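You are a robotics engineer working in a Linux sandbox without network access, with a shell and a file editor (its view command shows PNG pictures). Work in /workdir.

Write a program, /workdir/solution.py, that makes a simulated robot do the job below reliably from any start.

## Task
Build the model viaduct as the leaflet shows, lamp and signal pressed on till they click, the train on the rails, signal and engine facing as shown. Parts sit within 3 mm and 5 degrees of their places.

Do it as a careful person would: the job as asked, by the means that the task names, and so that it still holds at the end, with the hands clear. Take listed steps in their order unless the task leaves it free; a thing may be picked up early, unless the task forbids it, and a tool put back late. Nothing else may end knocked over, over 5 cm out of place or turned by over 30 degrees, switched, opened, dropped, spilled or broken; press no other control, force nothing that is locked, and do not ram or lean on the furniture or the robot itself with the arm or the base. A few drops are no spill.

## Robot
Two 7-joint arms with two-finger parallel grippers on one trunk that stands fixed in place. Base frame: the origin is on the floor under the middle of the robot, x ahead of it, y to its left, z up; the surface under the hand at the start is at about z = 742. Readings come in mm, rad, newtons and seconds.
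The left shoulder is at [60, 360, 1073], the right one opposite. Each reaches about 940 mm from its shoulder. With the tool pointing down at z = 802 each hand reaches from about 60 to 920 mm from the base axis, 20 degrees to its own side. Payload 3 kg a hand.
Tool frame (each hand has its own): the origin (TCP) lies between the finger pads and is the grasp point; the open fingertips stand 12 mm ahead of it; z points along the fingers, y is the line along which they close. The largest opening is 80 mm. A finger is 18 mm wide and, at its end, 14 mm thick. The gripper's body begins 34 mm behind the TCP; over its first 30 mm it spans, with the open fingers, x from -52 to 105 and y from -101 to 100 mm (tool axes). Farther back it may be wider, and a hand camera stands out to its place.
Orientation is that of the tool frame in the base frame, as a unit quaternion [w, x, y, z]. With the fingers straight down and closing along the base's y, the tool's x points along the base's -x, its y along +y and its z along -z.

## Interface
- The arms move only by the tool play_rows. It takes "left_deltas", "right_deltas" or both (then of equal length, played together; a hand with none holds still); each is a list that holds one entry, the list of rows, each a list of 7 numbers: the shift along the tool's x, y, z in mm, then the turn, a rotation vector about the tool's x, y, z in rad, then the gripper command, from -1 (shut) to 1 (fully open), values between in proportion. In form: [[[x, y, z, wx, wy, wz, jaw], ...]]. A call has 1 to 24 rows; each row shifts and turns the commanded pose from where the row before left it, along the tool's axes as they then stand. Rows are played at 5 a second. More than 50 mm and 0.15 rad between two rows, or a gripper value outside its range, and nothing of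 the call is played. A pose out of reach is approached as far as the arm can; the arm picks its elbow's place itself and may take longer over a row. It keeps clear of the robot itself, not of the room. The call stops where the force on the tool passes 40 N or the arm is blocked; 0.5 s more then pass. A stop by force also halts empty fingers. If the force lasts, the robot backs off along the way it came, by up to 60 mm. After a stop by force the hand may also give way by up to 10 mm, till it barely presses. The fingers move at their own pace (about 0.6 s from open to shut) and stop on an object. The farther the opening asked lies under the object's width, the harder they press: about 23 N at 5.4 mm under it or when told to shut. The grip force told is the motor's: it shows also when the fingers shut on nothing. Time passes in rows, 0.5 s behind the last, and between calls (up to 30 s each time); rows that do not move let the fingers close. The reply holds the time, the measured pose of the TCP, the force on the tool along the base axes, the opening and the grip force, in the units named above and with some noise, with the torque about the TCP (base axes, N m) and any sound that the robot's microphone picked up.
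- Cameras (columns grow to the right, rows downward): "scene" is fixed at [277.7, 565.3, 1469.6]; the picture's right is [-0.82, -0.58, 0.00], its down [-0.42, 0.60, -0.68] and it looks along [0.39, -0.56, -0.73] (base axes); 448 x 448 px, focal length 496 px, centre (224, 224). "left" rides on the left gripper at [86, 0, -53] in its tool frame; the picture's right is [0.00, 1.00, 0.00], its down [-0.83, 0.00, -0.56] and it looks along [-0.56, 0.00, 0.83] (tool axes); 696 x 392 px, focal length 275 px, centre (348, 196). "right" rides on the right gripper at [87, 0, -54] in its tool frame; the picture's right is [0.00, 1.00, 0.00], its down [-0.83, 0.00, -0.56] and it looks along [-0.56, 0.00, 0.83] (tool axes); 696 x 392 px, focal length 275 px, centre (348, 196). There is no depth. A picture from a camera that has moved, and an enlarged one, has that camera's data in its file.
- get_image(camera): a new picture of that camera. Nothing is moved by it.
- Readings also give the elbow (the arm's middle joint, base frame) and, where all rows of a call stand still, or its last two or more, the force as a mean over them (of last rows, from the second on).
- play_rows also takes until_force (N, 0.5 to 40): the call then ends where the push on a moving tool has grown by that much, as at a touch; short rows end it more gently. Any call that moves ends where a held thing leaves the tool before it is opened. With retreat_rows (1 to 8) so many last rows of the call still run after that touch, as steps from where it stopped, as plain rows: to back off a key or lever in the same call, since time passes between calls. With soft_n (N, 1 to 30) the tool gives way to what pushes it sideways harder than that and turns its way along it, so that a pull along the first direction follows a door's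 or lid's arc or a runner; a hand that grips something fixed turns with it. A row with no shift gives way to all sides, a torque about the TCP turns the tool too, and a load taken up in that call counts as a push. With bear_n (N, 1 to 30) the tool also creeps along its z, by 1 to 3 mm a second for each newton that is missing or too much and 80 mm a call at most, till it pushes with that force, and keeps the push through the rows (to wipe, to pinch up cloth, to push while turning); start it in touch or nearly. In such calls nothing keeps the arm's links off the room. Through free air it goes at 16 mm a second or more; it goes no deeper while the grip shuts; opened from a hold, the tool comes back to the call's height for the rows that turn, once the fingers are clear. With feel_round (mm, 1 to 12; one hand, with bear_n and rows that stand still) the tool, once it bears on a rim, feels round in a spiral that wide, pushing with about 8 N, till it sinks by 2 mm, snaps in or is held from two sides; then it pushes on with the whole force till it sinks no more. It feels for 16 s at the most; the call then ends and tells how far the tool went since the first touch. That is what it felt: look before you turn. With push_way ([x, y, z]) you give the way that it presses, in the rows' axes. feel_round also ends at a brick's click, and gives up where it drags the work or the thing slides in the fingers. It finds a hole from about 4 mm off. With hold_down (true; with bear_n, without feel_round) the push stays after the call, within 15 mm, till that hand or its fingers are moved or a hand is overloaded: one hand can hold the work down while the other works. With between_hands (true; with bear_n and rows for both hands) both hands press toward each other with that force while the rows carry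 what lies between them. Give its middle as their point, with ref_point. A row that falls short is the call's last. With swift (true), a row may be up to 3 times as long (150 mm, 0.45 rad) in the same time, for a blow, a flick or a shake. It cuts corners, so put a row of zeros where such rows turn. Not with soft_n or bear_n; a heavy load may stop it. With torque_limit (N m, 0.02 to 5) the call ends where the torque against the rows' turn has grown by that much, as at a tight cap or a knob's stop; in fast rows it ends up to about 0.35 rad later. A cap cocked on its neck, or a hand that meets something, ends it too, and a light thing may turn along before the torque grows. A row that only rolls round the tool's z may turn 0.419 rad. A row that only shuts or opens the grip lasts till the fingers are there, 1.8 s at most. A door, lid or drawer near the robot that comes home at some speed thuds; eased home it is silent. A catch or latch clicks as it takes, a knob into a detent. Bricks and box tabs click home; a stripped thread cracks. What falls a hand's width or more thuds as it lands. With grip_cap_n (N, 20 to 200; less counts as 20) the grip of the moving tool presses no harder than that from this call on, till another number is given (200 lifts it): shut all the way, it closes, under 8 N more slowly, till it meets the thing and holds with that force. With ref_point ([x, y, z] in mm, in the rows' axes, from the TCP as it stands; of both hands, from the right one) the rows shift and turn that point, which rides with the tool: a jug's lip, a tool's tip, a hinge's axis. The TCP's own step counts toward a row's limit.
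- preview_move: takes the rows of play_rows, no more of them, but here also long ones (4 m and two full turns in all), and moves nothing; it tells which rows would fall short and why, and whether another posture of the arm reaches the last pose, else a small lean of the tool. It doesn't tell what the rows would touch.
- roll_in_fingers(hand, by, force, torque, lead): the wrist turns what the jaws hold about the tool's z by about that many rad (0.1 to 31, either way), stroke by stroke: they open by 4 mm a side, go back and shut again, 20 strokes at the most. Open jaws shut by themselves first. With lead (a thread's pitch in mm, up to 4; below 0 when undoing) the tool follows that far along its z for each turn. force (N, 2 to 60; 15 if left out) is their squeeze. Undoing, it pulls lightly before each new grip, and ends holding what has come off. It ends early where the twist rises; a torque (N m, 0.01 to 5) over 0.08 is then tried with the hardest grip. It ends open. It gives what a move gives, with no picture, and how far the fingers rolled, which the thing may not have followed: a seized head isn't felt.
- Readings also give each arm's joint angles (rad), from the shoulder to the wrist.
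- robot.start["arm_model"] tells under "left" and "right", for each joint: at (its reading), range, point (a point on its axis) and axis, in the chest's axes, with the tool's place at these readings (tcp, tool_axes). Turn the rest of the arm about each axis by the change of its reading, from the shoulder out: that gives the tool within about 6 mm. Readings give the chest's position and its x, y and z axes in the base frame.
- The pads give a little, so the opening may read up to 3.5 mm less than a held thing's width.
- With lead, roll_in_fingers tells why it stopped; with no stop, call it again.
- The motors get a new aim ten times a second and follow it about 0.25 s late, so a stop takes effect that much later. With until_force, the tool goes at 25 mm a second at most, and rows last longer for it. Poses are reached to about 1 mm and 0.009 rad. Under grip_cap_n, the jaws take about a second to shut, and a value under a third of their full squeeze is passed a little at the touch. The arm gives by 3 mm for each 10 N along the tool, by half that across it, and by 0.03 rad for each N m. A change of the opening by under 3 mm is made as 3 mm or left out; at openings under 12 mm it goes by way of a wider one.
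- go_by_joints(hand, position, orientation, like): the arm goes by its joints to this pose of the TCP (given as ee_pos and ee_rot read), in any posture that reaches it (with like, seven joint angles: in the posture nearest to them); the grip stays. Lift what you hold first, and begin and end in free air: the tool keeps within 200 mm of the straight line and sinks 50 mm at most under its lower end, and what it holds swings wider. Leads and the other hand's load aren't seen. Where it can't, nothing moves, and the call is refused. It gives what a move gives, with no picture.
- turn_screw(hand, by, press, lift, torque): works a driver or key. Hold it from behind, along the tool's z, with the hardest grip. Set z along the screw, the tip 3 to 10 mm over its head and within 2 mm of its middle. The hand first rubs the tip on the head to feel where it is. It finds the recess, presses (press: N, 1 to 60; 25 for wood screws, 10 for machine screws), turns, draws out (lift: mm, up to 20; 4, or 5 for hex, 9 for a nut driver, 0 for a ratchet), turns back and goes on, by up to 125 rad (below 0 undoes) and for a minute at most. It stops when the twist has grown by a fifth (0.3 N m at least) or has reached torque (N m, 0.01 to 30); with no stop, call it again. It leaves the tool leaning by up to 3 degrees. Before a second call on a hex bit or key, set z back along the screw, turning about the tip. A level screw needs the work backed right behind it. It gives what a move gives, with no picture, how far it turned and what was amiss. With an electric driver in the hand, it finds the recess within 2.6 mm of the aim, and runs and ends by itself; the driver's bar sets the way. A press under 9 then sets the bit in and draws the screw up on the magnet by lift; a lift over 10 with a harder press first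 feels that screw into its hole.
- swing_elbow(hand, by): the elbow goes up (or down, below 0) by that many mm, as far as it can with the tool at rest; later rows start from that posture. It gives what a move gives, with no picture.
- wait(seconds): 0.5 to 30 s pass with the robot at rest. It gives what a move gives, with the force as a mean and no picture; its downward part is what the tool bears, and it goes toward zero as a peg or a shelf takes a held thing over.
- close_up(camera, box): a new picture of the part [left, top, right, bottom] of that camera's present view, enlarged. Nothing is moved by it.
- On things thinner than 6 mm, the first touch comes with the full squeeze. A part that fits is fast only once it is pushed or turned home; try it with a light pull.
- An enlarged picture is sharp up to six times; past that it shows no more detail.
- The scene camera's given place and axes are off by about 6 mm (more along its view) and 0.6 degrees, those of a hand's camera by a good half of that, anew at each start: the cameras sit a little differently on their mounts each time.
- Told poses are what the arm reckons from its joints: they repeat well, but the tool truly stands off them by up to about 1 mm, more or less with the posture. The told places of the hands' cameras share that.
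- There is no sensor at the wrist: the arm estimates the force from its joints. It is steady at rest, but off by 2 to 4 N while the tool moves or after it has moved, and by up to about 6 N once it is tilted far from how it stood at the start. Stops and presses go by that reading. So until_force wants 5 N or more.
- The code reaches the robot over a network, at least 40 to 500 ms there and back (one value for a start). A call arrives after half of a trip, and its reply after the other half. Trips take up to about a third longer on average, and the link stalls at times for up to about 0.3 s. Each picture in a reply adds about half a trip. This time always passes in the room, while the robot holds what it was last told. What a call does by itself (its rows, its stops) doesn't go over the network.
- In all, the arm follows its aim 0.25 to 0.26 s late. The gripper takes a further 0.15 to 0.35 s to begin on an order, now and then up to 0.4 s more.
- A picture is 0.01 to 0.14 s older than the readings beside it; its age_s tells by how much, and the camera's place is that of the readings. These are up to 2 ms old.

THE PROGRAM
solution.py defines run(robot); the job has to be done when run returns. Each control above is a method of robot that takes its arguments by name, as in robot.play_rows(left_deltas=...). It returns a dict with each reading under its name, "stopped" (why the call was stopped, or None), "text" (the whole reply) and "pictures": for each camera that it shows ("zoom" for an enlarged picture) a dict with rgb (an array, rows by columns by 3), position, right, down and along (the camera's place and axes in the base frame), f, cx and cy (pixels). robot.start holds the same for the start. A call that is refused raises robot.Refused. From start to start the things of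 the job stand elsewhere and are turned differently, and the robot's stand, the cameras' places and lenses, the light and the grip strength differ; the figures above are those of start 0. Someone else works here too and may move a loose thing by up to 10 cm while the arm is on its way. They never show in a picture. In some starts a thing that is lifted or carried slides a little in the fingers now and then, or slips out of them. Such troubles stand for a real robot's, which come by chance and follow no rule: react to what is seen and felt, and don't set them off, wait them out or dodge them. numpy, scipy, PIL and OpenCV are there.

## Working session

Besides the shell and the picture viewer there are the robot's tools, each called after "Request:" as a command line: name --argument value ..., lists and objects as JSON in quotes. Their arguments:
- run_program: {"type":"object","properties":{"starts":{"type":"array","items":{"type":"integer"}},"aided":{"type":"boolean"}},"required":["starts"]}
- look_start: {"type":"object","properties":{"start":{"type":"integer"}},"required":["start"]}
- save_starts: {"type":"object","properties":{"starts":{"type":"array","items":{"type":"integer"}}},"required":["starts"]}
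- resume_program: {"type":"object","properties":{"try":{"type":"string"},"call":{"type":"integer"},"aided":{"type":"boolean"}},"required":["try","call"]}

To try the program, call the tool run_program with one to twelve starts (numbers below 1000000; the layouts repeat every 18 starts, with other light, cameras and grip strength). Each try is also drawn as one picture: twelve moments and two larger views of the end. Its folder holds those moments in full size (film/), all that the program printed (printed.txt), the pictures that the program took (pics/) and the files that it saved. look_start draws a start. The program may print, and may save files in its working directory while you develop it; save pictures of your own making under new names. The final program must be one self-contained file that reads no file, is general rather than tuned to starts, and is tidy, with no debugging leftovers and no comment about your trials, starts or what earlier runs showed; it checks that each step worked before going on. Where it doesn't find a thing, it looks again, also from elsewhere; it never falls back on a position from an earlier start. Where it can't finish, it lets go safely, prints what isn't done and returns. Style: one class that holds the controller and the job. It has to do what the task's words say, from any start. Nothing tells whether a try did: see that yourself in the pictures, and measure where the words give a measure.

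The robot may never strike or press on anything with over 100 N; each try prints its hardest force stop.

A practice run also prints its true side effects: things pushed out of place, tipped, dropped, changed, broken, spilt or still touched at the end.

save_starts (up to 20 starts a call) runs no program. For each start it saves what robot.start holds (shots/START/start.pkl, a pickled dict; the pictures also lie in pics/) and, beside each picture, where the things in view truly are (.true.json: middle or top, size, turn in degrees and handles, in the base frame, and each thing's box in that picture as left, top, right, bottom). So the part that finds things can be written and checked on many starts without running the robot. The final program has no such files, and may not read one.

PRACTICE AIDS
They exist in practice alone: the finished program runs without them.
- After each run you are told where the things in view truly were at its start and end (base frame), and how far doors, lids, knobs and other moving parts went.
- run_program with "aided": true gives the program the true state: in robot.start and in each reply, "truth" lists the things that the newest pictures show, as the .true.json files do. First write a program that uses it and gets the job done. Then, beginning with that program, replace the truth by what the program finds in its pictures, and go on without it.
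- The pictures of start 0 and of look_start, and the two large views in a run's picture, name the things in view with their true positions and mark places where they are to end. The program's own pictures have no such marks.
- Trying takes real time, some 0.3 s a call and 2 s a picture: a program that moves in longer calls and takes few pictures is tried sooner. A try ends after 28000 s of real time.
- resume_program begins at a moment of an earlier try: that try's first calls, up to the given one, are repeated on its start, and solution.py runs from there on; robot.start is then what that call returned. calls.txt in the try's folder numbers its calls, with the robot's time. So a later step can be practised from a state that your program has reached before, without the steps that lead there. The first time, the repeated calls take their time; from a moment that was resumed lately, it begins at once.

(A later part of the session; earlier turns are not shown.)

```bash
cd /workdir; cat src/00_head.py src/35_find.py
```

```text
"""Builds the model viaduct: finds the parts with the hand cameras and puts them in, step by step."""
from collections import Counter
from contextlib import suppress
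from functools import cache, partial
from itertools import combinations, islice, product, repeat
from types import SimpleNamespace

import cv2
import numpy as np
from scipy import ndimage
from scipy.optimize import least_squares
from scipy.spatial import ConvexHull, cKDTree
from scipy.spatial.transform import Rotation

TABLE_Z = 742.0
X, Y, Z = np.eye(3)
ELBOW_UP = np.array([0.0, 0.2, 0.0, 1.9, 0.0, 1.0, 0.0])
STRETCHED_ELBOW = 0.47


# ---------------------------------------------------------------- poses (4 x 4, mm)

def pose(position=(0, 0, 0), rotation=None):
    out = np.eye(4)
    out[:3, 3] = position
    if rotation is not None:
        out[:3, :3] = rotation
    return out


def turn(axis, degrees):
    return Rotation.from_rotvec(np.asarray(axis, float) * np.radians(degrees)).as_matrix()


def inverse(frame):
    return pose(-frame[:3, :3].T @ frame[:3, 3], frame[:3, :3].T)


def apply(frame, points):
    return np.asarray(points, float) @ frame[:3, :3].T + frame[:3, 3]


def shifted(frame, shift):
    return pose(frame[:3, 3] + shift, frame[:3, :3])


def twisted(frame, twist, about):
    """The frame turned by the rotation vector twist[3:] about a point, then shifted by twist[:3]."""
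    rotation = Rotation.from_rotvec(twist[3:]).as_matrix()
    return pose(about + twist[:3] - rotation @ about, rotation) @ frame


def rotation_between(a, b):
    """Rotation vector that takes frame a's axes to frame b's."""
    return Rotation.from_matrix(b[:3, :3] @ a[:3, :3].T).as_rotvec()


def twist_between(a, b):
    """Shift and rotation vector that take frame a to frame b."""
    return np.r_[b[:3, 3] - a[:3, 3], rotation_between(a, b)]


def angle_between(a, b):
    return np.degrees(np.linalg.norm(rotation_between(a, b)))


def unit(vectors):
    return vectors / np.maximum(np.linalg.norm(vectors, axis=-1, keepdims=True), 1e-9)


def upright_like(frame, other):
    """The frame turned about its own z to head the way the other does."""
    x = other[:3, 0] @ frame[:3, :3]
    return frame @ pose(rotation=turn(Z, np.degrees(np.arctan2(x[1], x[0]))))


def nearest_on_way(poses, frame):
    """The pose on the way through the poses that is nearest to the frame."""
    weight = np.repeat([1.0, 30.0], 3)
    candidates = []
    for a, b in zip(poses, poses[1:]):
        row, done = twist_between(a, b) * weight, twist_between(a, frame) * weight
        part = row * np.clip(row @ done / max(row @ row, 1e-9), 0, 1)
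        candidates.append((np.linalg.norm(done - part), twisted(a, part / weight, a[:3, 3])))
    return min(candidates, key=lambda item: item[0])[1]
# ---------------------------------------------------------------- finding things in pictures

# Brightness, red over green and green over blue (logarithms, against the grey mat), then the leeway of each.
PAINTS = {
    'baize': (-0.1, -0.4, 0.14, 0.45, 0.15, 0.1),
    'ballast': (0.05, 0.08, 0.09, 0.55, 0.12, 0.11), 'black': (-0.6, 0.08, 0.04, 0.5, 0.12, 0.12),
    'brass': (0.05, 0.17, 0.8, 0.45, 0.12, 0.3), 'brick': (-0.35, 0.6, 0.27, 0.45, 0.24, 0.15),
    'cream': (0.45, 0.06, 0.19, 0.45, 0.07, 0.08), 'dark green': (-0.45, -0.24, 0.16, 0.38, 0.13, 0.11),
    'door': (-0.55, -0.12, -0.04, 0.4, 0.16, 0.1), 'earth': (-0.3, 0.2, 0.27, 0.45, 0.12, 0.2),
    'glass': (0.42, 0.06, 0.42, 0.45, 0.11, 0.2), 'grass': (-0.04, -0.12, 0.75, 0.4, 0.1, 0.22),
    'green': (-0.35, -0.5, 0.5, 0.45, 0.18, 0.18), 'load': (-0.3, 0.2, 0.6, 0.9, 0.12, 0.7),
    'mat': (-0.03, 0.0, 0.0, 0.35, 0.06, 0.05), 'paper': (0.55, 0.02, 0.04, 0.5, 0.08, 0.09),
    'pale brick': (-0.02, 0.44, 0.26, 0.42, 0.19, 0.14), 'pit': (0.0, 0.14, 0.28, 0.8, 0.13, 0.2),
    'red': (-0.25, 0.72, 0.25, 0.4, 0.25, 0.22), 'scarlet': (-0.1, 0.95, 0.12, 0.45, 0.35, 0.15),
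    'slate': (-0.25, -0.01, -0.04, 0.4, 0.08, 0.06), 'steel': (0.5, 0.0, 0.03, 0.45, 0.08, 0.08),
    'stone': (0.35, 0.13, 0.33, 0.45, 0.09, 0.15), 'wall': (0.1, 0.09, 0.14, 0.5, 0.1, 0.12),
    'water': (-0.05, -0.4, -0.07, 0.45, 0.15, 0.1), 'white': (0.55, 0.04, 0.11, 0.36, 0.08, 0.09),
    'wood': (0.45, 0.15, 0.28, 0.35, 0.07, 0.1), 'yellow': (-0.05, 0.27, 1.05, 0.5, 0.12, 0.3),
}
MAT_COLOUR = np.array([4.73, 0.10, 0.04], np.float32)
SHADOW_TINT = np.array([1, -0.12, -0.1], np.float32)
SURE, VERY_SURE = 0.4, 0.55
CELL = 2.0
MAT_SIZE = np.array([330, 760])
LEAFLET_WIDTH = 420
# The marks that tell which way round a nearly symmetric part lies: their paint, and points on them.
MARKS = {'base': ('cream', [(-70 + x, -44 + y, 10) for x in (-8, 0, 8) for y in (-4, 4)]),
         'deck': ('brass', [(x, 21.5, z) for x in (-103, 103) for z in (18, 20, 21.5)])}
SLEEPERS = [(x, 0, 9) for x in range(-96, 97, 6)]


def tones(image):
    return np.stack([image.mean(-1), image[..., 0] - image[..., 1], image[..., 1] - image[..., 2]], -1)


def packed(colours):
    return np.rint(80 * colours + 110).clip(0, 255).astype(np.uint8)


def unpacked(colours):
    return (colours.astype(np.float32) - 110) / 80


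def likeness(colours, paint, shade=0.0, shadow=0.0):
    """How well colours suit a paint, 0 to 1, on a face that should be 'shade' and may be 'shadow' darker than a top."""
    spec = np.array(PAINTS[paint], np.float32)
    miss = colours - spec[:3]
    miss[..., 0] += shade
    miss -= miss[..., :1].clip(-np.reshape(shadow, (-1, 1)), 0) * SHADOW_TINT
    return 1 / (1 + ((miss / spec[3:]) ** 2).sum(-1) ** 2 / 4)


def in_daylight(paints, upward):
    """The paints as they look on faces whose normals point up by so much: brick that faces the light looks pale."""
    return np.where((paints == 'brick') & (upward > 0.8), 'pale brick', paints)


def told_camera(picture):
    axes = np.column_stack([picture['right'], picture['down'], picture['along']])
    return pose(picture['position'], Rotation.from_matrix(axes).as_matrix())


def make_view(picture, camera, tool, gap):
    """A hand's picture made ready for use: with its colours balanced on the grey mat, and the fingers masked."""
    image = np.ascontiguousarray(picture['rgb'], np.uint8)
    colours = tones(cv2.GaussianBlur(log_light(image), (0, 0), 1.0)) - MAT_COLOUR
    sparse = colours[::4, ::4].reshape(-1, 3)
    grey = sparse[(np.abs(sparse) < (0.4, 0.08, 0.07)).all(1)]
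    if len(grey) > 0.1 * len(sparse):
        colours -= np.median(grey, axis=0)
    view = SimpleNamespace(image=image, colours=packed(colours), camera=camera, tool=tool, f=picture['f'],
                           centre=np.array([picture['cx'], picture['cy']]) - 0.5,
                           blockers=[(fingers(round(gap), 1.0), tool)], mask=np.full(image.shape[:2], 255, np.uint8))
    return masked(view, view.blockers)


def masked(view, bodies):
    """The view without the pixels that the (shape, pose) pairs cover."""
    mask = view.mask.copy()
    for form, frame in bodies:
        for s in form.solids:
            outline = cv2.convexHull(project(view, apply(frame, s.points))[0].clip(-2e4, 2e4).astype(np.int32))
            cv2.fillConvexPoly(mask, outline, 0)
    return SimpleNamespace(**{**vars(view), 'mask': mask})


def plan_layer(views, area, z):
    """The pictures laid on the level plane at height z over area (x0, y0, x1, y1), in cells, rows along x.

    Gives the mean colour, the mean direction of edges (as cosine and sine of twice their normal's angle)
    and the number of pictures that show each cell.
    """
    rows, columns = int((area[2] - area[0]) / CELL), int((area[3] - area[1]) / CELL)
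    colours, edges = np.zeros((rows, columns, 3), np.float32), np.zeros((rows, columns, 2), np.float32)
    count = np.zeros((rows, columns, 1), np.float32)
    fine = CELL / 2
    for view in views:
        origin = np.array([area[0] - fine / 2, area[1] - fine / 2, z]) - view.camera[:3, 3]
        lens = np.array([[view.f, 0, view.centre[0]], [0, view.f, view.centre[1]], [0, 0, 1]])
        warp = lens @ view.camera[:3, :3].T @ np.column_stack([fine * Y, fine * X, origin])
        flat, seen = (cv2.warpPerspective(image, warp, (2 * columns, 2 * rows), flags=cv2.INTER_LINEAR | cv2.WARP_INVERSE_MAP)
                      for image in (view.colours, view.mask))
        seen = cv2.erode((seen == 255).astype(np.uint8), np.ones((5, 5), np.uint8))
        left, top, width, height = cv2.boundingRect(seen[::2, ::2].copy())
        if width == 0:
            continue
        cells, crop = np.s_[top:top + height, left:left + width], np.s_[2 * top:2 * (top + height), 2 * left:2 * (left + width)]
        flat = cv2.GaussianBlur(unpacked(flat[crop]), (0, 0), 0.7)
        dx, dy = (cv2.Sobel(flat, cv2.CV_32F, a, b, scale=0.25) for a, b in ((0, 1), (1, 0)))
        xx, xy, yy = (np.einsum('ijk,ijk->ij', a, b) for a, b in ((dx, dx), (dx, dy), (dy, dy)))
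        direction = np.dstack([xx - yy, 2 * xy]) / (xx + yy + 0.14 ** 2)[..., None]
        weight = seen[crop][::2, ::2, None]
        colours[cells] += weight * flat[::2, ::2]
        edges[cells] += weight * cv2.GaussianBlur(direction, (0, 0), 1.1)[::2, ::2]
        count[cells] += weight
    return colours / np.maximum(count, 1), edges / np.maximum(count, 1), count[..., 0]


def look_from_above(kind, rest):
    """A few surface points with their paint, and edge points with their direction, that show from above."""
    back = inverse(rest)
    eye = apply(back, 5000 * Z)
    up = back[:3, 2]
    faces, edges = kind.faces, kind.edges
    spots = np.flatnonzero((faces.normals @ up > 0.5) & (faces.points @ up + rest[2, 3] < 100))
    for slant in (X, -X, Y, -Y):
        spots = spots[~hidden(kind.planes, faces.points[spots], apply(back, 5000 * Z + 1200 * slant))]
    tops = (edges.normals @ up > 0.2).sum(1)
    flat = np.abs(unit(edges.half) @ up) < 0.9
    lines = np.flatnonzero(flat & ((tops == 1) | (tops == 2) & (edges.crisp == 1)) & (edges.points @ up + rest[2, 3] < 100))
    lines = lines[~hidden(kind.planes, edges.points[lines], eye)]
    random = np.random.default_rng(0)
    spots = random.permutation(spots)[:40]
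    length = np.linalg.norm(edges.half[lines], axis=1)
    lines = random.choice(lines, min(len(lines), 70), replace=False, p=length / length.sum())
    points, along = edges.points[lines], edges.half[lines]
    if kind.name == 'track' and rest[2, 2] > 0.9:
        points, along = np.vstack([points[:40], SLEEPERS]), np.vstack([along[:40], [Y] * len(SLEEPERS)])
    along = along @ rest[:3, :3].T
    return (apply(rest, faces.points[spots]), in_daylight(faces.paints[spots], faces.normals[spots] @ up),
            apply(rest, points), np.arctan2(along[:, 1], along[:, 0]) + np.pi / 2)


def likely_poses(layer, area, kind, rest, level, taken, count, depth):
    """The best matches (score, pose), seen from above, of a kind lying in one way on a top at height 'level'.

    Where its two ends differ, each third of the headings has its own best matches, so that both ways round are kept.
    """
    spots, paints, lines, normals = look_from_above(kind, rest)
    reach = np.linalg.norm(np.vstack([spots, lines])[:, :2], axis=1).max()
    pad = int(reach / CELL) + 2
    maps = {}

    def padded(z, paint):
        key = (4 * round((level + z) / 4), paint)
        if key not in maps:
            colours, edges, seen = layer(key[0])
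            image = edges if paint is None else np.where(seen > 0, likeness(colours, paint), 0.5)[..., None]
            maps[key] = np.pad(image.transpose(2, 0, 1), ((0, 0), (pad, pad), (pad, pad))).astype(np.float32)
        return maps[key]

    rows, columns = layer(4 * round(level / 4))[2].shape
    reversible = any(angle_between(pose(rotation=turn(Z, 180)) @ rest, rest @ twin) < 20 for twin in kind.symmetry)
    sectors, span = (1, 180) if reversible else (3, 360)
    best, best_yaw = np.zeros((2, sectors, rows, columns), np.float32)
    for yaw in np.arange(0, span - 0.1, 90 / int(np.clip(0.55 * reach, 9, 90))):
        rotation, sector = turn(Z, yaw)[:2, :2] / CELL, int(sectors * yaw / span)
        colour, edge = np.zeros((2, rows, columns), np.float32)
        for (i, j), z, paint in zip(np.rint(spots[:, :2] @ rotation.T).astype(int) + pad, spots[:, 2], paints):
            colour += padded(z, paint)[0, i:i + rows, j:j + columns]
        for (i, j), z, angle in zip(np.rint(lines[:, :2] @ rotation.T).astype(int) + pad, lines[:, 2], 2 * (normals + np.radians(yaw))):
            cosine, sine = padded(z, None)[:, i:i + rows, j:j + columns]
            edge += cv2.addWeighted(cosine, np.cos(angle), sine, np.sin(angle), 0)
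        score = edge * colour ** 2
        best_yaw[sector, score > best[sector]] = yaw
        np.maximum(best[sector], score, out=best[sector])
    peaks = np.argwhere((best == ndimage.maximum_filter(best, (1, 9, 9))) & (best > 0))
    peaks = peaks[np.argsort(-best[tuple(peaks.T)])][:10 * count * sectors]
    matches = ((best[s, i, j] / len(lines) / len(spots) ** 2,
                pose((area[0] + CELL * i, area[1] + CELL * j, level), turn(Z, best_yaw[s, i, j])) @ rest) for s, i, j in peaks)
    return list(islice((match for match in matches if not overlaps(kind, match[1], taken, depth)), count * sectors))


def overlaps(kind, frame, bodies, depth=2.5):
    """Whether the shape reaches into any of the (shape, pose) pairs."""
    points = apply(frame, kind.faces.points[::max(1, len(kind.faces.points) // 150)])
    middle = apply(frame, kind.centre)
    for form, place in bodies:
        if np.linalg.norm(apply(place, form.centre) - middle) < form.radius + kind.radius:
            local = apply(inverse(place), points)
            if (clearance(form.planes, local).min(1) < 0).mean() > 0.04 * depth or clearance(form.planes, local).min() < -depth:
                return True
    return False


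def colour_match(views, form, frame, others):
    """How well the visible surface has its paints, 0 to 1, and how much of it the pictures show."""
    pick = slice(None, None, max(1, len(form.faces.points) // 900))
    points, normals = apply(frame, form.faces.points[pick]), form.faces.normals[pick] @ frame[:3, :3].T
    paints = in_daylight(form.faces.paints[pick], normals[:, 2])
    suits, showing = {}, 0.0
    for view in views:
        pixels = project(view, points)[0]
        seen = (unit(view.camera[:3, 3] - points) * normals).sum(1) > 0.25
        seen[seen] = ~hidden(form.planes, form.faces.points[pick][seen], apply(inverse(frame), view.camera[:3, 3]))
        possible = seen.sum()
        seen &= in_picture(view, pixels, 2)
        seen[seen] = unblocked(view, points[seen], others)
        showing = max(showing, seen.sum() / max(possible, 1))
        for paint in set(paints[seen]):
            chosen = seen & (paints == paint)
            shade = 0.3 * (1 - normals[chosen, 2].clip(0))
            shadow = (1 - np.linalg.norm(points[chosen] - view.tool[:3, 3], axis=1) / 200).clip(0)
            suits.setdefault(paint, []).extend(likeness(unpacked(lookup(view.colours, pixels[chosen])), paint, shade, shadow))
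    if not suits:
        return 0.0, 0.0
    means = [np.log(np.mean(values) + 0.03) for values in suits.values()]
    return np.exp(np.average(means, weights=[len(values) ** 0.5 for values in suits.values()])), showing


def level_moves(form, reach):
    return np.array([[reach, 0, 0, 0, 0, 0], [0, reach, 0, 0, 0, 0], [0, 0, 0, 0, 0, min(reach / form.radius, 0.2)]])


def settle(views, kind, frame, others, reach=4.0, loose=1.0):
    """Fits a thing that rests on a top to the pictures; gives its pose and how sure that is, 0 to 1.

    'loose' scales how far its height and lean may give. In being sure, each picture is allowed a small error of its own.
    """
    start = slide_to_edges(views, kind, frame, others, level_moves(kind, reach), reach)
    lean = loose * (1.5 if kind.radius < 70 else 0.6)
    stiffness = stiffness_of((reach, reach, 0.7 * loose), (lean, lean, 1.25 * reach))
    frame, support, _ = snap_to_edges(views, kind, start, others, stiffness, spreads=(1.5, 0.8, 0.4))
    if len(views) < 2:
        return frame, sureness_of(support, *colour_match(views, kind, frame, others))
    verdicts = []
    for view in views:
        own, support, _ = snap_to_edges([view], kind, frame, others, stiffness_of((1, 1, 0.5), (0.5, 0.5, 1)), spreads=(0.8, 0.4))
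        verdicts.append((support, *colour_match([view], kind, own, others)))
    supports, colours, showing = np.array(verdicts).T
    return frame, np.average(sureness_of(supports, colours, showing.max()), weights=showing ** 2 + 1e-6)


def settle_lengthwise(views, kind, frame, others, loose=1.0):
    """As settle, but a long part, whose ends tell little, is tried at several places along its length."""
    frame, sureness = settle(views, kind, frame, others, loose=loose)
    shifts = (-24, -16, -8, 8, 16, 24) if kind.radius > 70 and sureness > 0.15 else ()
    tries = [settle(views, kind, frame @ pose(shift * X), others, loose=loose) for shift in shifts]
    best = max(tries, key=lambda item: item[1], default=(frame, sureness))
    return best if best[1] > sureness + 0.1 else (frame, sureness)


def best_views(views, point, count=3):
    """The pictures that show a point largest and nearest to their middle."""
    def worth(view):
        pixel, depth = project(view, point)
        edge = min(*pixel, *(np.array(view.image.shape[1::-1]) - pixel))
        return min(edge * depth / view.f, 40) * view.f / depth
    return sorted((view for view in views if worth(view) > 0), key=worth, reverse=True)[:count]


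def right_way_round(views, kind, frame):
    """Of a nearly symmetric part's two headings, the one in which its marks show."""
    if kind.name not in MARKS:
        return frame
    paint, marks = MARKS[kind.name]

    def marked(heading):
        total = 0.0
        for view in views:
            pixels = project(view, apply(heading, marks))[0]
            total += likeness(unpacked(lookup(view.colours, pixels)), paint) @ in_picture(view, pixels)
        return total
    return max((frame, frame @ pose(rotation=turn(Z, 180))), key=marked)


def right_way_up(views, kind, frame, others):
    """The track's plain underside fits wherever the track does, so it lies the right way up if its rails show at all."""
    if kind.name == 'track' and frame[2, 2] < -0.9:
        upright, sureness = settle(views, kind, frame @ pose(kind.high[2] * Z, turn(X, 180)), others)
        if sureness > 0.3:
            return upright
    return frame


def find_mat(layer, area):
    """The grey mat's near, right, far and left edge."""
    colours, _, seen = layer(TABLE_Z)
    grey = np.where(seen > 0, likeness(colours, 'mat') - likeness(colours, 'wood') - likeness(colours, 'baize') - 0.1, 0)
    cover = cv2.matchTemplate(grey.astype(np.float32), np.ones((MAT_SIZE / CELL).astype(int), np.float32), cv2.TM_CCORR)
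    corner = area[:2] + CELL * (np.array(np.unravel_index(cover.argmax(), cover.shape)) - 0.5)
    return np.r_[corner, corner + MAT_SIZE]


def find_leaflets(layer, area, mat):
    """Points all over the leaflets, which stand behind the mats and lean back: the viaduct's and the neighbour's."""
    colours, _, seen = layer(TABLE_Z)
    (top, first), (bottom, last) = ((np.array([[mat[2] + 8, mat[1]], [mat[2] + 20, mat[3]]]) - area[:2]) / CELL).astype(int).clip(0)
    strip = np.s_[top:bottom, first:last]
    covered = np.where(seen[strip] > 0, 1 - likeness(colours[strip], 'wood') + likeness(colours[strip], 'paper'), 1).mean(0)
    right = area[1] + CELL * (first + np.convolve(covered, np.ones(int(LEAFLET_WIDTH / CELL)), 'valid').argmax())
    ys = np.r_[np.arange(right - 12, right + LEAFLET_WIDTH + 16, 8), np.arange(mat[1] - 420, mat[1] - 32, 8)]
    return np.array([(mat[2] + 4 + 0.57 * height, y, TABLE_Z + height) for y in ys for height in range(0, 275, 10)])


def find_strangers(views, known, mat):
    """Points over whatever stands on the neighbour's green mat, to the right of the grey one."""
    area = (mat[0] + 8, mat[1] - 200, mat[2] - 8, mat[1] - 30)
    colours, _, seen = plan_layer([masked(view, known) for view in views], area, TABLE_Z)
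    strange = ndimage.binary_opening((likeness(colours, 'baize') < 0.15) & (seen > 0), iterations=4)
    spots = area[:2] + 3 * CELL * np.argwhere(ndimage.binary_dilation(strange)[::3, ::3])
    return np.array([(x, y, TABLE_Z + height) for x, y in spots for height in (10, 25, 38)]).reshape(-1, 3)


def refined(views, kind, guess, known, loose):
    """The match, as (sureness, kind, pose), that a guess leads to, in a list: an empty one if a known thing is there."""
    near = best_views(views, apply(guess, kind.centre))
    frame, sureness = settle(near, kind, guess, known, loose=loose)
    if loose > 1:
        frame, sureness = settle(near, kind, frame, known, 3, loose)
    if overlaps(kind, frame, known, 2.5 + loose / 4):
        return []
    frame = right_way_round(best_views(views, frame[:3, 3], 8), kind, frame)
    return [(sureness, kind, right_way_up(near, kind, frame, known))]


def search(views, layer, area, kind, rests, known, level=TABLE_Z, count=4, loose=1.0):
    """Fair matches of a kind within the area and clear of the known things, as (sureness, kind, pose)."""
    guesses, wanted = [], (18 if kind.radius < 40 else 8) * count // (1 + len(rests) // 2)
    for rest in rests:
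        for score, frame in likely_poses(layer, area, kind, rest, level, known, max(3, wanted), 1.5 + loose):
            colour, showing = colour_match(best_views(views, apply(frame, kind.centre)), kind, frame, known)
            guesses.append((colour * min(1.0, 0.4 + showing) * score ** 0.5, frame))
    guesses.sort(key=lambda item: -item[0])
    return [match for _, guess in guesses[:2 * count + len(rests) - 1] for match in refined(views, kind, guess, known, loose)]


def area_about(spot, reach):
    return (*(spot[:2] - reach), *(spot[:2] + reach))


def search_closely(views, kind, spot, known, hint=None):
    """The best match, as (sureness, pose), of a kind that lies or leans near a spot, on the table or on known things."""
    area = area_about(spot, kind.radius + 45)
    layer = cache(partial(plan_layer, views, area))
    skins = [apply(frame, form.skin) for form, frame in known]
    beneath = [skin[np.linalg.norm(skin[:, :2] - spot[:2], axis=1) < 25, 2] for skin in skins]
    tops = sorted({TABLE_Z + 8 * round((heights.max() - TABLE_Z) / 8) for heights in beneath if len(heights)})
    found = [] if hint is None else refined(views, kind, hint, known, 3)
    for level, rests in product([TABLE_Z, *tops[-3:]], (kind.rests, kind.leanings)):
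        found += search(views, layer, area, kind, rests, known, level, 2, loose=5)
    best = 0.0, None
    for sureness, _, frame in found:
        resting = max(frame[2, :3] @ (rest @ twin)[2, :3] for rest in kind.rests for twin in kind.symmetry) > 0.99
        if not resting or height_over_table(kind, frame) > 4:
            sureness -= 0.05 if gap_between(kind, frame, np.vstack(skins), 6) < 5 else 0.2
        if sureness > best[0]:
            best = sureness, frame
    return best


def better_match(view, kind, frame, sureness, others):
    """Another way of lying, at about the same place, if it suits the picture clearly better; gives pose and sureness."""
    spot = apply(frame, kind.centre)
    area = area_about(spot, kind.radius + 45)
    rivals = search([view], cache(partial(plan_layer, [view], area)), area, kind, kind.rests, others, count=2, loose=3)
    rivals = [(rival, score) for score, _, rival in rivals if np.linalg.norm(apply(rival, kind.centre) - spot) < 25]
    rival, score = max(rivals, key=lambda item: item[1], default=(None, 0))
    return (rival, score) if score > max(SURE, sureness) + 0.1 else (frame, sureness)


def sight_base(view, kind, frame, reaches):
    """The base's pose as one picture shows it and the weight (root of the information) of that; None if unclear."""
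    if in_picture(view, project(view, apply(frame, kind.edges.points))[0], 10).mean() < 0.4:
        return None
    for reach in reaches:
        frame = slide_to_edges([view], kind, frame, [], np.hstack([view.camera[:3, :3].T * reach, np.zeros((3, 3))]), reach)
        frame = slide_to_edges([view], kind, frame, [], level_moves(kind, reach / 2), reach / 2)
    frame, support, information = snap_to_edges([view], kind, frame, [], stiffness_of((5, 5, 5), (1, 1, 1)), spreads=(2, 1, 0.5, 0.25))
    spread = np.linalg.inv(information + stiffness_of((5, 5, 5), (1, 1, 1))) + np.linalg.inv(stiffness_of((0.3, 0.3, 0.3), (0.06, 0.06, 0.06)))
    return (frame, np.linalg.cholesky(np.linalg.inv(spread)).T) if support > 0.5 else None


def calibrate(views, kind, frame, reaches):
    """How a camera truly sits on its mount, from pictures of the base: the correction, the base's pose, the misfit."""
    sightings = [(view.camera, *sighting) for view in views if (sighting := sight_base(view, kind, frame, reaches))]
    if len(sightings) < 3:
        return pose(), frame, np.inf

    def poses_of(unknowns):
        return twisted(pose(), unknowns[:6], np.zeros(3)), pose((*unknowns[6:8], TABLE_Z), turn(Z, unknowns[8]))

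    def misfit(unknowns):
        mount, base = poses_of(unknowns)
        misses = [unknowns[:6] / (5, 5, 5, 0.01, 0.01, 0.01)]
        for camera, seen, weight in sightings:
            seen = camera @ mount @ inverse(camera) @ seen
            misses.append(weight @ np.r_[apply(seen, kind.centre) - apply(base, kind.centre), rotation_between(base, seen)])
        return np.concatenate(misses)

    guess = np.r_[np.zeros(6), frame[:2, 3], np.degrees(np.arctan2(frame[1, 0], frame[0, 0]))]
    result = least_squares(misfit, guess, loss='soft_l1', x_scale='jac')
    return *poses_of(result.x), np.sqrt(np.mean(result.fun ** 2))
```

```bash
cd /workdir; sed -n 1,480p src/60_job.py
```

```text
# ---------------------------------------------------------------- the controller and the job

HANDS = ('left', 'right')
SIDE = {'left': 1, 'right': -1}
BENCH = (300, -620, 1040, 620)
REGRASP_COST = 9.0
PLAY = np.repeat([1.5, 0.01], 3)
FELL_SHORT = 'the arm fell short'


def other_hand(hand):
    return HANDS[1 - HANDS.index(hand)]


class ViaductBuilder:
    """Finds the kit's parts and builds them in. A step that goes amiss raises RuntimeError and is tried anew."""

    def __init__(self, robot):
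        self.robot = robot
        self.reading = start = robot.start
        self.kit = make_kit()
        chest = pose(start['chest position'], np.array(start['chest axes']).T)
        self.arms = {hand: make_arm(start['arm_model'][hand], chest) for hand in HANDS}
        self.aim = {hand: self.tool(hand) for hand in HANDS}
        self.opening = dict.fromkeys(HANDS, 80.0)
        self.mount = {hand: inverse(self.tool(hand)) @ told_camera(start['pictures'][hand]) for hand in HANDS}
        self.mount_error = {hand: pose() for hand in HANDS}
        self.parked = dict.fromkeys(HANDS, False)
        self.load = {}
        self.phantoms = []
        self.hints = []
        self.mishaps = Counter()
        self.random = np.random.default_rng(0)
        self.clicked = self.inspected = False
        self.mat = None
        self.fixtures = np.zeros((0, 3))
        self.base = SimpleNamespace(kind=self.kit['base'], frame=None, slot=None)
        self.parts = [SimpleNamespace(kind=self.kit[name], frame=None, slot=None, last_seen=None, early_moves=0, pressed=False) for name, _, _ in STEPS]
        self.slots = [SimpleNamespace(number=number, kind=self.kit[name], place=pose(at, turn(Z, heading)), part=None)
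                      for number, (name, at, heading) in enumerate(STEPS)]

    # ------------------------------------------------------------ what stands where

    def things(self, but=()):
        """The base and the parts that stand somewhere known, as (shape, pose) pairs."""
        return [(thing.kind, thing.frame) for thing in (self.base, *self.parts)
                if thing.frame is not None and not any(thing is other for other in but)]

    def cloud(self, but=()):
        return np.vstack([self.fixtures, *(apply(frame, kind.skin) for kind, frame in self.things(but))])

    def built(self):
        return [slot for slot in self.slots if slot.part]

    def loose(self, kind=None):
        return [part for part in self.parts if not part.slot and part.frame is not None and (kind is None or part.kind is kind)]

    def lost(self):
        return [part for part in self.parts if part.frame is None and all(part is not load.part for load in self.load.values())]

    def on_model(self, point):
        return (np.abs(apply(inverse(self.base.frame), point)) < (*self.base.kind.high[:2], 160)).all()

    def lose(self, part):
        """Notes that a part is not where it was thought to be."""
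        self.unseat(part)
        part.last_seen, part.frame = apply(part.frame, part.kind.centre), None

    def doubt(self, part):
        """As lose, for a part that may never have been where it was thought to be."""
        self.lose(part)
        self.phantoms.append((part.kind, part.last_seen))

    def enter(self, part, slot):
        slot.part, part.slot, part.frame = part, slot, self.base.frame @ slot.place

    def unseat(self, part):
        if part.slot:
            part.slot.part = part.slot = None

    def move_model(self, frame):
        self.base.frame = frame
        for slot in self.built():
            slot.part.frame = frame @ slot.place

    # ------------------------------------------------------------ moving

    def tool(self, hand):
        w, x, y, z = self.reading[hand + '_ee_rot']
        return pose(self.reading[hand + '_ee_pos'], Rotation.from_quat([x, y, z, w]).as_matrix())

    def gap(self, hand):
        return self.reading[hand + '_finger_gap']

    def deltas(self, hand, way):
        """The robot's argument for the rows that lead from each pose of a way to the next."""
        jaw = self.opening[hand] / 40 - 1
        return {hand + '_deltas': [[[*twist_between(pose(), inverse(a) @ b).tolist(), jaw] for a, b in zip(way, way[1:])]]}

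    def gets_through(self, hand, poses):
        """Whether the arm, from the posture that it has, can follow the poses."""
        way = [self.aim[hand], *poses[::-1 - len(poses) // 24][::-1]]
        with suppress(self.robot.Refused):
            return 'every row is in reach' in self.robot.preview_move(**self.deltas(hand, way))['text']
        return False

    def play(self, hand, poses, **options):
        """Moves the tool through the poses, a row each; gives the reason if it was stopped on the way."""
        self.parked[hand] = False
        for first in range(0, len(poses), 24):
            way = [self.aim[hand], *poses[first:first + 24]]
            self.reading = self.robot.play_rows(**self.deltas(hand, way), **options)
            stopped, tool = self.reading['stopped'], self.tool(hand)
            self.clicked |= 'snap' in self.reading['text']
            self.aim[hand] = aim = nearest_on_way(way, tool) if stopped else way[-1]
            note_play(self, hand, way[1:], options) #D
            miss = twist_between(aim, tool)
            if not options and np.linalg.norm(self.reading[hand + '_force']) < 6:
                self.aim[hand] = twisted(aim, miss - miss.clip(-PLAY, PLAY) * np.repeat([0.6, 1], 3), aim[:3, 3])
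            if not stopped and (np.abs(miss) > 5 * PLAY).any():
                stopped = FELL_SHORT
            self.check_load(hand)
            if stopped:
                return stopped
        return None

    def check_load(self, hand):
        load = self.load.get(hand)
        if load and (self.gap(hand) < max(1.0, load.width - 12) or 'left the tool' in (self.reading['stopped'] or '')):
            del self.load[hand]
            load.part.frame = self.tool(hand) @ load.offset
            self.lose(load.part)
            raise RuntimeError(f'the {load.part.kind.name} slipped out of the fingers')

    def move(self, hand, *targets):
        """Goes slowly and straight through a few poses near to things; any touch is a mishap."""
        stops = [self.aim[hand], *targets]
        stopped = self.play(hand, [tool for a, b in zip(stops, stops[1:]) for tool in line(a, b, 8)], until_force=10)
        if stopped:
            raise RuntimeError('the hand met something')

    def rise(self, hand, height):
        self.play(hand, line(self.aim[hand], shifted(self.aim[hand], height * Z), 10))

    def back_off(self, hand):
        """Slides the open fingers off whatever is between them."""
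        self.play(hand, line(self.aim[hand], shifted(self.aim[hand], 45 * way_off(self.aim[hand])), 10))

    def feel_toward(self, hand, target, force, step, slack=np.inf):
        """Goes straight toward a pose till the push grows by the force; tells whether it got within 'slack' mm of its height.

        The force reading wanders, so a stop short of that counts only if it happens again.
        """
        for _ in range(2):
            self.play(hand, line(self.aim[hand], target, step), until_force=force)
            if self.tool(hand)[2, 3] - target[2, 3] < slack:
                return True
        return False

    def set_jaws(self, hand, opening):
        """Opens or shuts the fingers; an order that they don't follow is given again with another width."""
        before = self.gap(hand)
        for change in (0, 4, 0, 8, 0):
            self.opening[hand] = opening + (change if opening < 70 else -change)
            self.play(hand, [self.aim[hand]])
            if abs(self.gap(hand) - opening) < max(3.2, abs(before - opening) - 2):
                self.opening[hand] *= opening > 0
                return
        raise RuntimeError('the fingers do not follow')

    def way_to(self, hand, target, room=0.3):
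        """Poses that lead to a target from above it, where the hand and its load have to keep 'room' mm from all else."""
        arm, start, load, other = self.arms[hand], self.aim[hand], self.load.get(hand), other_hand(hand)
        opening = round(max(self.gap(hand), self.opening[hand]))
        carried = [(HAND_BODY, pose()), (fingers(opening), pose())] + ([(load.part.kind, load.offset)] if load else [])
        cloud = np.vstack([self.cloud(), apply(self.aim[other], self.laden_skin(other))]) if other in self.load else self.cloud()
        if not keeps_clear(carried, [shifted(target, rise * Z) for rise in range(0, 100, 12)], cloud, room):
            return None
        far = np.linalg.norm(target[:2, 3] - start[:2, 3]) > 80
        if load and far:
            way = low_way(arm, start, target, self.laden_skin(hand), cloud, self.mat, 12 + 0.12 * load.part.kind.radius)
            if followable(arm, [start, *way]):
                return way
        over = partial(way_over, arm, carried=carried, cloud=cloud, floor=110 * (far and not load), step=25 if load else 45)
        way = over(start, target)
        if way is None and solve_arm(arm, [target])[1][0] > 0:
            midway = pose((520, 200 * SIDE[hand], 960), turn(Y, 180))
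            legs = [over(start, midway), over(midway, target)]
            way = None if None in legs else legs[0] + legs[1]
        return way

    def laden_skin(self, hand):
        load = self.load[hand]
        return np.vstack([hand_skin(load.opening), apply(load.offset, load.part.kind.skin)])

    def go(self, hand, target):
        """Goes to a pose over whatever is in the way, with the other hand out of the way."""
        self.park(other_hand(hand))
        self.travel(hand, target)

    def travel(self, hand, target):
        """Goes to a pose; where the arm's posture won't allow that, it is straightened first."""
        stopped, way = FELL_SHORT, self.way_to(hand, target)
        if way and (self.wound_up(hand) < 0.9 or hand in self.load and self.gets_through(hand, way)):
            stopped = self.play(hand, way)
        if stopped == FELL_SHORT:
            self.straighten(hand)
            way = self.way_to(hand, target)
            stopped = self.play(hand, way) if way else 'there is no clear way for the hand'
        if stopped:
            raise RuntimeError(stopped)

    def wound_up(self, hand):
        """How far (rad) the shoulder is turned from the elbow-up posture that all planning reckons with."""
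        angles, room, _ = solve_arm(self.arms[hand], [self.aim[hand]])
        return abs(angles[0, 0] - self.reading[hand + '_joint angles'][0]) if room[0] > 0.02 else np.pi

    def straighten(self, hand, target=None):
        """Takes the arm, high over the bench, by its joints into the elbow-up posture."""
        goals = [pose((x, y * SIDE[hand], 1040), turn(Y, 180)) for x, y in ((540, 250), (480, 80), (600, 380), (440, 300))]
        self.rise(hand, max(0, 1030 - self.aim[hand][2, 3]))
        for _ in range(3):
            for goal in goals if target is None else [target, *goals]:
                x, y, z, w = Rotation.from_matrix(goal[:3, :3]).as_quat().tolist()
                like = solve_arm(self.arms[hand], [goal])[0][0].tolist()
                with suppress(self.robot.Refused):
                    self.reading = self.robot.go_by_joints(hand=hand, position=goal[:3, 3].tolist(), orientation=[w, x, y, z], like=like)
                    note('straighten', hand, self.reading['stopped']) #D
                    self.aim[hand] = self.tool(hand)
                    return self.check_load(hand)
            self.play(hand, line(self.aim[hand], part_way(self.aim[hand], goals[0], 0.5), 25))
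        raise RuntimeError('the arm cannot be straightened')

    def park(self, hand):
        if not self.parked[hand]:
            target = pose((380, 480 * SIDE[hand], 1060), turn(Y, 180))
            self.travel(hand, target)
            if self.wound_up(hand) > 0.45:
                self.straighten(hand, target)
            self.parked[hand] = True

    # ------------------------------------------------------------ looking

    def look(self, hand, points=None, zoom=1.0):
        """A picture from a hand's camera: its middle enlarged by the zoom, or enlarged to just show the points."""
        full = self.robot.start['pictures'][hand]
        size = np.array(full['rgb'].shape[1::-1], float)
        middle = size / 2
        if points is not None:
            camera = self.tool(hand) @ self.mount[hand] @ self.mount_error[hand]
            pixels = project(SimpleNamespace(camera=camera, f=full['f'], centre=middle), points)[0].clip(0, size)
            zoom = np.clip(min(size / (np.ptp(pixels, axis=0) + 50)), 1, 3.5)
            middle = ((pixels.min(0) + pixels.max(0)) / 2).clip(size / 2 / zoom, size - size / 2 / zoom)
        if zoom > 1.1:
            frame = np.r_[middle - size / 2 / zoom, middle + size / 2 / zoom].clip(0, np.r_[size, size])
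            picture = self.robot.close_up(camera=hand, box=frame.tolist())['pictures']['zoom']
        else:
            picture = self.robot.get_image(camera=hand)['pictures'][hand]
        camera = told_camera(picture)
        held = self.load.get(hand)
        gap = held.width if held else self.gap(hand)
        view = make_view(picture, camera @ self.mount_error[hand], camera @ inverse(self.mount[hand]), gap)
        note_view(self, hand, view, picture, gap) #D
        return view

    def views_from(self, hand, spots, zoom, most=6):
        """Pictures from the first of the spots (point, heading, slant, distance) that the hand can get to, or nearly."""
        self.park(other_hand(hand))
        views = []
        for point, heading, slant, distance in spots:
            targets = (looking_at(point, heading + swing, slant, distance, self.mount[hand]) for swing in (0, 30, -30, 60, -60))
            target = next((target for target in targets if self.way_to(hand, target, 15)), None)
            if target is not None:
                self.travel(hand, target)
                views.append(self.look(hand, zoom=zoom))
            if len(views) == most:
                break
        return views

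    def find_bench(self):
        """Finds the mat and, roughly, the base."""
        for hand, x, y in (('left', 680, 0), ('right', 720, 0), ('left', 620, 120), ('right', 620, -120)):
            views = self.views_from(hand, [((x, y, TABLE_Z), 0, 18, 440)], 1)
            layer = cache(partial(plan_layer, views, BENCH))
            found = search(views, layer, BENCH, self.base.kind, self.base.kind.rests[:1], [], count=2)
            sureness, _, frame = max(found, key=lambda item: item[0], default=(0, None, None))
            note('bench', sureness, frame) #D
            if sureness > 0.2:
                self.base.frame = frame
                self.mat = find_mat(layer, BENCH)
                self.fixtures = find_leaflets(layer, BENCH, self.mat)
                return
        raise RuntimeError('the base is nowhere to be seen')

    def sweep(self, hand, swing=0):
        """Pictures from above of the hand's half of the mat, in a near and a far row."""
        near, right, far, left = self.mat
        ys = (right + left) / 2 + SIDE[hand] * np.array([0.04, 0.25, 0.46]) * (left - right)
        spots = [((near + 55, y, TABLE_Z), swing, 14, 400) for y in ys]
        spots += [((far - 70, y, TABLE_Z), swing + 180, 5, 420) for y in ys[::-1]]
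        return self.views_from(hand, spots, 1.7)

    def calibrate_camera(self, hand):
        """Learns from looks at the base how the hand's camera sits on its mount; gives the slanted and the upright ones."""
        for swing in (0, 20, -20):
            spots = [(self.base.frame[:3, 3], SIDE[hand] * heading + swing, slant, distance)
                     for heading, slant, distance in ((0, 34, 330), (-70, 34, 300), (-20, 15, 280), (50, 45, 290))]
            slanted, above = self.views_from(hand, spots, 1.6), self.sweep(hand, swing)
            error, frame, misfit = calibrate(slanted + above, self.base.kind, self.base.frame, (14, 7, 3))
            note('calibrate', hand, len(slanted), len(above), error[:3, 3], misfit, frame) #D
            if misfit < 1.6:
                self.mount_error[hand] = error
                for view in slanted + above:
                    view.camera = view.camera @ error
                self.base.frame = right_way_round(slanted, self.base.kind, frame)
                return slanted, above
            self.find_bench()
        raise RuntimeError('the base cannot be measured')

    def survey(self):
        self.find_bench()
        slanted, above = (left + right for left, right in zip(*map(self.calibrate_camera, HANDS)))
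        self.find_all(above, above + slanted)
        self.follow_hints(0)
        if self.lost():
            self.search_in(self.sweep('left', 25) + self.sweep('right', 25), BENCH)
        note_world(self) #D

    def find_all(self, above, views):
        layer = cache(partial(plan_layer, above, BENCH))
        self.mat = find_mat(layer, BENCH)
        leaflets = find_leaflets(layer, BENCH, self.mat)
        area = self.mat + (-110, -50, 50, 50)
        layer = cache(partial(plan_layer, above, area))
        self.find_lost(views, layer, area, usual=True)
        self.find_lost(views, layer, area)
        self.fixtures = np.vstack([leaflets, find_strangers(above, self.things(), self.mat)])

    def find_lost(self, views, layer, area, usual=False, level=TABLE_Z):
        """Searches the pictures for parts never seen, lying in their usual way, or for all lost parts, lying in any.

        Matches that are too poor to rely on are kept as hints.
        """
        for large in (True, False):
            lost = [part for part in self.lost() if (part.kind.name in ('deck', 'arch', 'track')) == large
                    and (part.last_seen is None or not usual)]
            found = []
            for name in sorted({part.kind.name for part in lost}):
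                kind = self.kit[name]
                rests = [rest for rest in kind.rests if not usual or (rest[2, 2] > 0.9) != (name in POSTS)]
                found += search(views, layer, area, kind, rests, self.things(), level, 2 + sum(part.kind is kind for part in lost))
            found = [(sureness - 0.07 * self.times_fooled(kind, frame), kind, frame) for sureness, kind, frame in found]
            for sureness, kind, frame in sorted(found, key=lambda item: -item[0]):
                part = next((part for part in lost if part.kind is kind and part.frame is None), None)
                if part and not overlaps(kind, frame, self.things()):
                    if sureness > (SURE + 0.1 * (kind.radius > 70) if usual else VERY_SURE + 0.15):
                        part.frame = settle_lengthwise(best_views(views, frame[:3, 3], 4), kind, frame, self.things())[0]
                        note('found', kind.name, sureness, part.frame) #D
                    else:
                        self.hints.append((sureness, kind, frame))

    def times_fooled(self, kind, frame):
        """How often a part of this kind was expected at this place and wasn't there."""
        middle = apply(frame, kind.centre)
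        return sum(other is kind and np.linalg.norm(middle - spot) < 0.6 * kind.radius for other, spot in self.phantoms)

    def seated(self, views, part, slot, goal):
        """How surely (0 to 1) the pictures show a part in a slot, going by the slot's pose as thought or as they show it."""
        frame, sureness = settle(views, part.kind, goal, self.things([part]), 3, loose=3)
        note_fit('built', views[0], part.kind, frame, sureness, goal) #D
        return sureness * (sureness > 0.2 and (sits_at(part.kind, frame, goal) or sits_at(part.kind, frame, self.measure_model(views, slot))))

    def review(self, views):
        """Checks the model and all parts against the pictures, as far as they show them."""
        near = best_views(views, self.base.frame[:3, 3], 4)
        if colour_match(near, self.base.kind, self.base.frame, self.things([self.base]))[1] > 0.25:
            self.measure_model(near, self.slots[0])
        for part in self.parts:
            if part.frame is not None and not (part.slot and self.bears_others(part.slot)):
                near = best_views(views, apply(part.frame, part.kind.centre))
                if colour_match(near, part.kind, part.frame, self.things([part]))[1] > 0.55:
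                    self.review_part(near, part)

    def review_part(self, views, part):
        enough = SURE + 0.05 if part.kind.name in TRAIN else SURE - 0.08
        for slot in self.slots:
            if slot.kind is part.kind and (slot.part is None or slot.part is part):
                goal = nearest_twin(part.kind, self.base.frame @ slot.place, part.frame)
                if farthest_apart(part.kind, part.frame, goal) < 9 and self.seated(views, part, slot, goal) > enough:
                    part.frame = self.base.frame @ slot.place
                    return
        self.unseat(part)
        part.frame, sureness = settle(views, part.kind, part.frame, self.things([part]))
        note('review', part.kind.name, sureness, part.frame) #D
        if sureness < SURE - 0.08 + 0.25 * (height_over_table(part.kind, part.frame) > 5):
            self.lose(part)

    def bears_others(self, slot):
        """Whether other built parts keep the slot's part from being lifted out."""
        above = [apply(other.place, other.kind.skin) for other in self.built() if other.place[2, 3] > slot.place[2, 3]]
        return any(gap_between(slot.kind, shifted(slot.place, 3 * Z), cloud, 0) < -1 for cloud in above)

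    def look_around(self, spot, swing):
        """Reviews the surroundings of a spot and searches them for lost parts."""
        point = np.r_[spot[:2], TABLE_Z]
        spots = [(point, heading + swing, slant, 360) for heading, slant in ((0, 22), (90, 12), (180, 10), (0, 45))]
        views = self.views_from('left' if point[1] > 0 else 'right', spots, 1.5, 3)
        self.search_in(views, area_about(point, 190), swing)

    def search_in(self, views, area, swing=0):
        """Reviews what the pictures show, and searches them for lost parts: on the table and on the model."""
        self.review(views)
        layer = cache(partial(plan_layer, views, area))
        self.find_lost(views, layer, area, usual=True)
        for height in [0, self.base.kind.high[2]] + [slot.place[2, 3] + slot.kind.high[2] for slot in self.built() if slot.number in (5, 9)]:
            self.find_lost(views, layer, area, level=TABLE_Z + height)
        self.follow_hints(swing)

    def follow_hints(self, swing):
        """Takes a closer look at the one or two places where each lost part is most likely to be."""
        hints, self.hints = sorted(self.hints, key=lambda hint: -hint[0]), []
        for part in self.lost():
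            tried = []
            for sureness, kind, frame in hints:
                spot = apply(frame, kind.centre)
                wanted = kind is part.kind and part.frame is None and sureness > (0.08, 0.12, 1)[len(tried)]
                fresh = all(np.linalg.norm(spot[:2] - other[:2]) > 20 + kind.radius / 2 for other in tried)
                if wanted and fresh and not overlaps(kind, frame, self.things()):
                    tried.append(spot)
                    self.look_closely(part, spot, swing, frame)

    def look_closely(self, part, spot, swing, hint=None):
        """Looks for a lost part at a spot from close by: in its slot, or lying or leaning on whatever is there."""
        kind = part.kind
        angles = ((0, 25), (70, 20), (-70, 20), (180, 8), (-30, 48), (30, 55))
        spots = [(spot, heading + swing, slant, 170 + kind.radius) for heading, slant in angles]
        views = self.views_from('left' if spot[1] > 0 else 'right', spots, 1.4, 4)
        fits = [(0.0, None)]
        for slot in self.slots if views else ():
            goal = self.base.frame @ slot.place
            if slot.kind is kind and not slot.part and np.linalg.norm(apply(goal, kind.centre) - spot) < 25:
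                fits.append((1.15 * self.seated(views, part, slot, goal), goal))
        if views and max(sureness for sureness, _ in fits) < VERY_SURE + 0.1:
            fits.append(search_closely(views, kind, spot, self.things(), hint))
        sureness, part.frame = max(fits, key=lambda fit: fit[0])
        note('closely', kind.name, spot, len(views), [round(float(fit[0]), 2) for fit in fits], part.frame) #D
        if sureness < SURE - 0.12:
            self.phantoms.append((kind, spot))
            part.frame = None

    def look_for_lost(self, swing):
        """Looks for each lost part where it was last seen, and if need be all over the bench."""
        for part in self.lost():
            if part.frame is None and part.last_seen is not None and self.on_model(part.last_seen):
                self.look_closely(part, part.last_seen, swing)
            if part.frame is None and part.last_seen is not None:
                self.look_around(part.last_seen, swing)
        if self.lost():
            self.search_in(self.sweep('left', swing) + self.sweep('right', swing), BENCH, swing)
        if self.lost():
            raise RuntimeError(f'the {self.lost()[0].kind.name} is nowhere to be seen')

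    def measure_loose(self, hand, part):
        """Takes a close look at a part that lies about; tells by how many mm it was elsewhere than thought."""
        kind, others = part.kind, self.things([part])
        view = self.look(hand, apply(part.frame, kind.corners))
        frame, sureness = settle_lengthwise([view], kind, part.frame, others, loose=3)
        note_fit('loose', view, kind, frame, sureness, part.frame) #D
        if sureness < VERY_SURE:
            frame, sureness = better_match(view, kind, frame, sureness, others)
            note('better', sureness, frame) #D
        frame = right_way_up([view], kind, frame, others)
        if sureness < SURE - 0.05 * min(2, self.times_fooled(kind, part.frame)):
            self.doubt(part)
            raise RuntimeError(f'the {kind.name} is not where it was')
        moved = farthest_apart(kind, frame, part.frame)
        part.frame = frame
        return moved

    def measure_load(self, hand, view):
```

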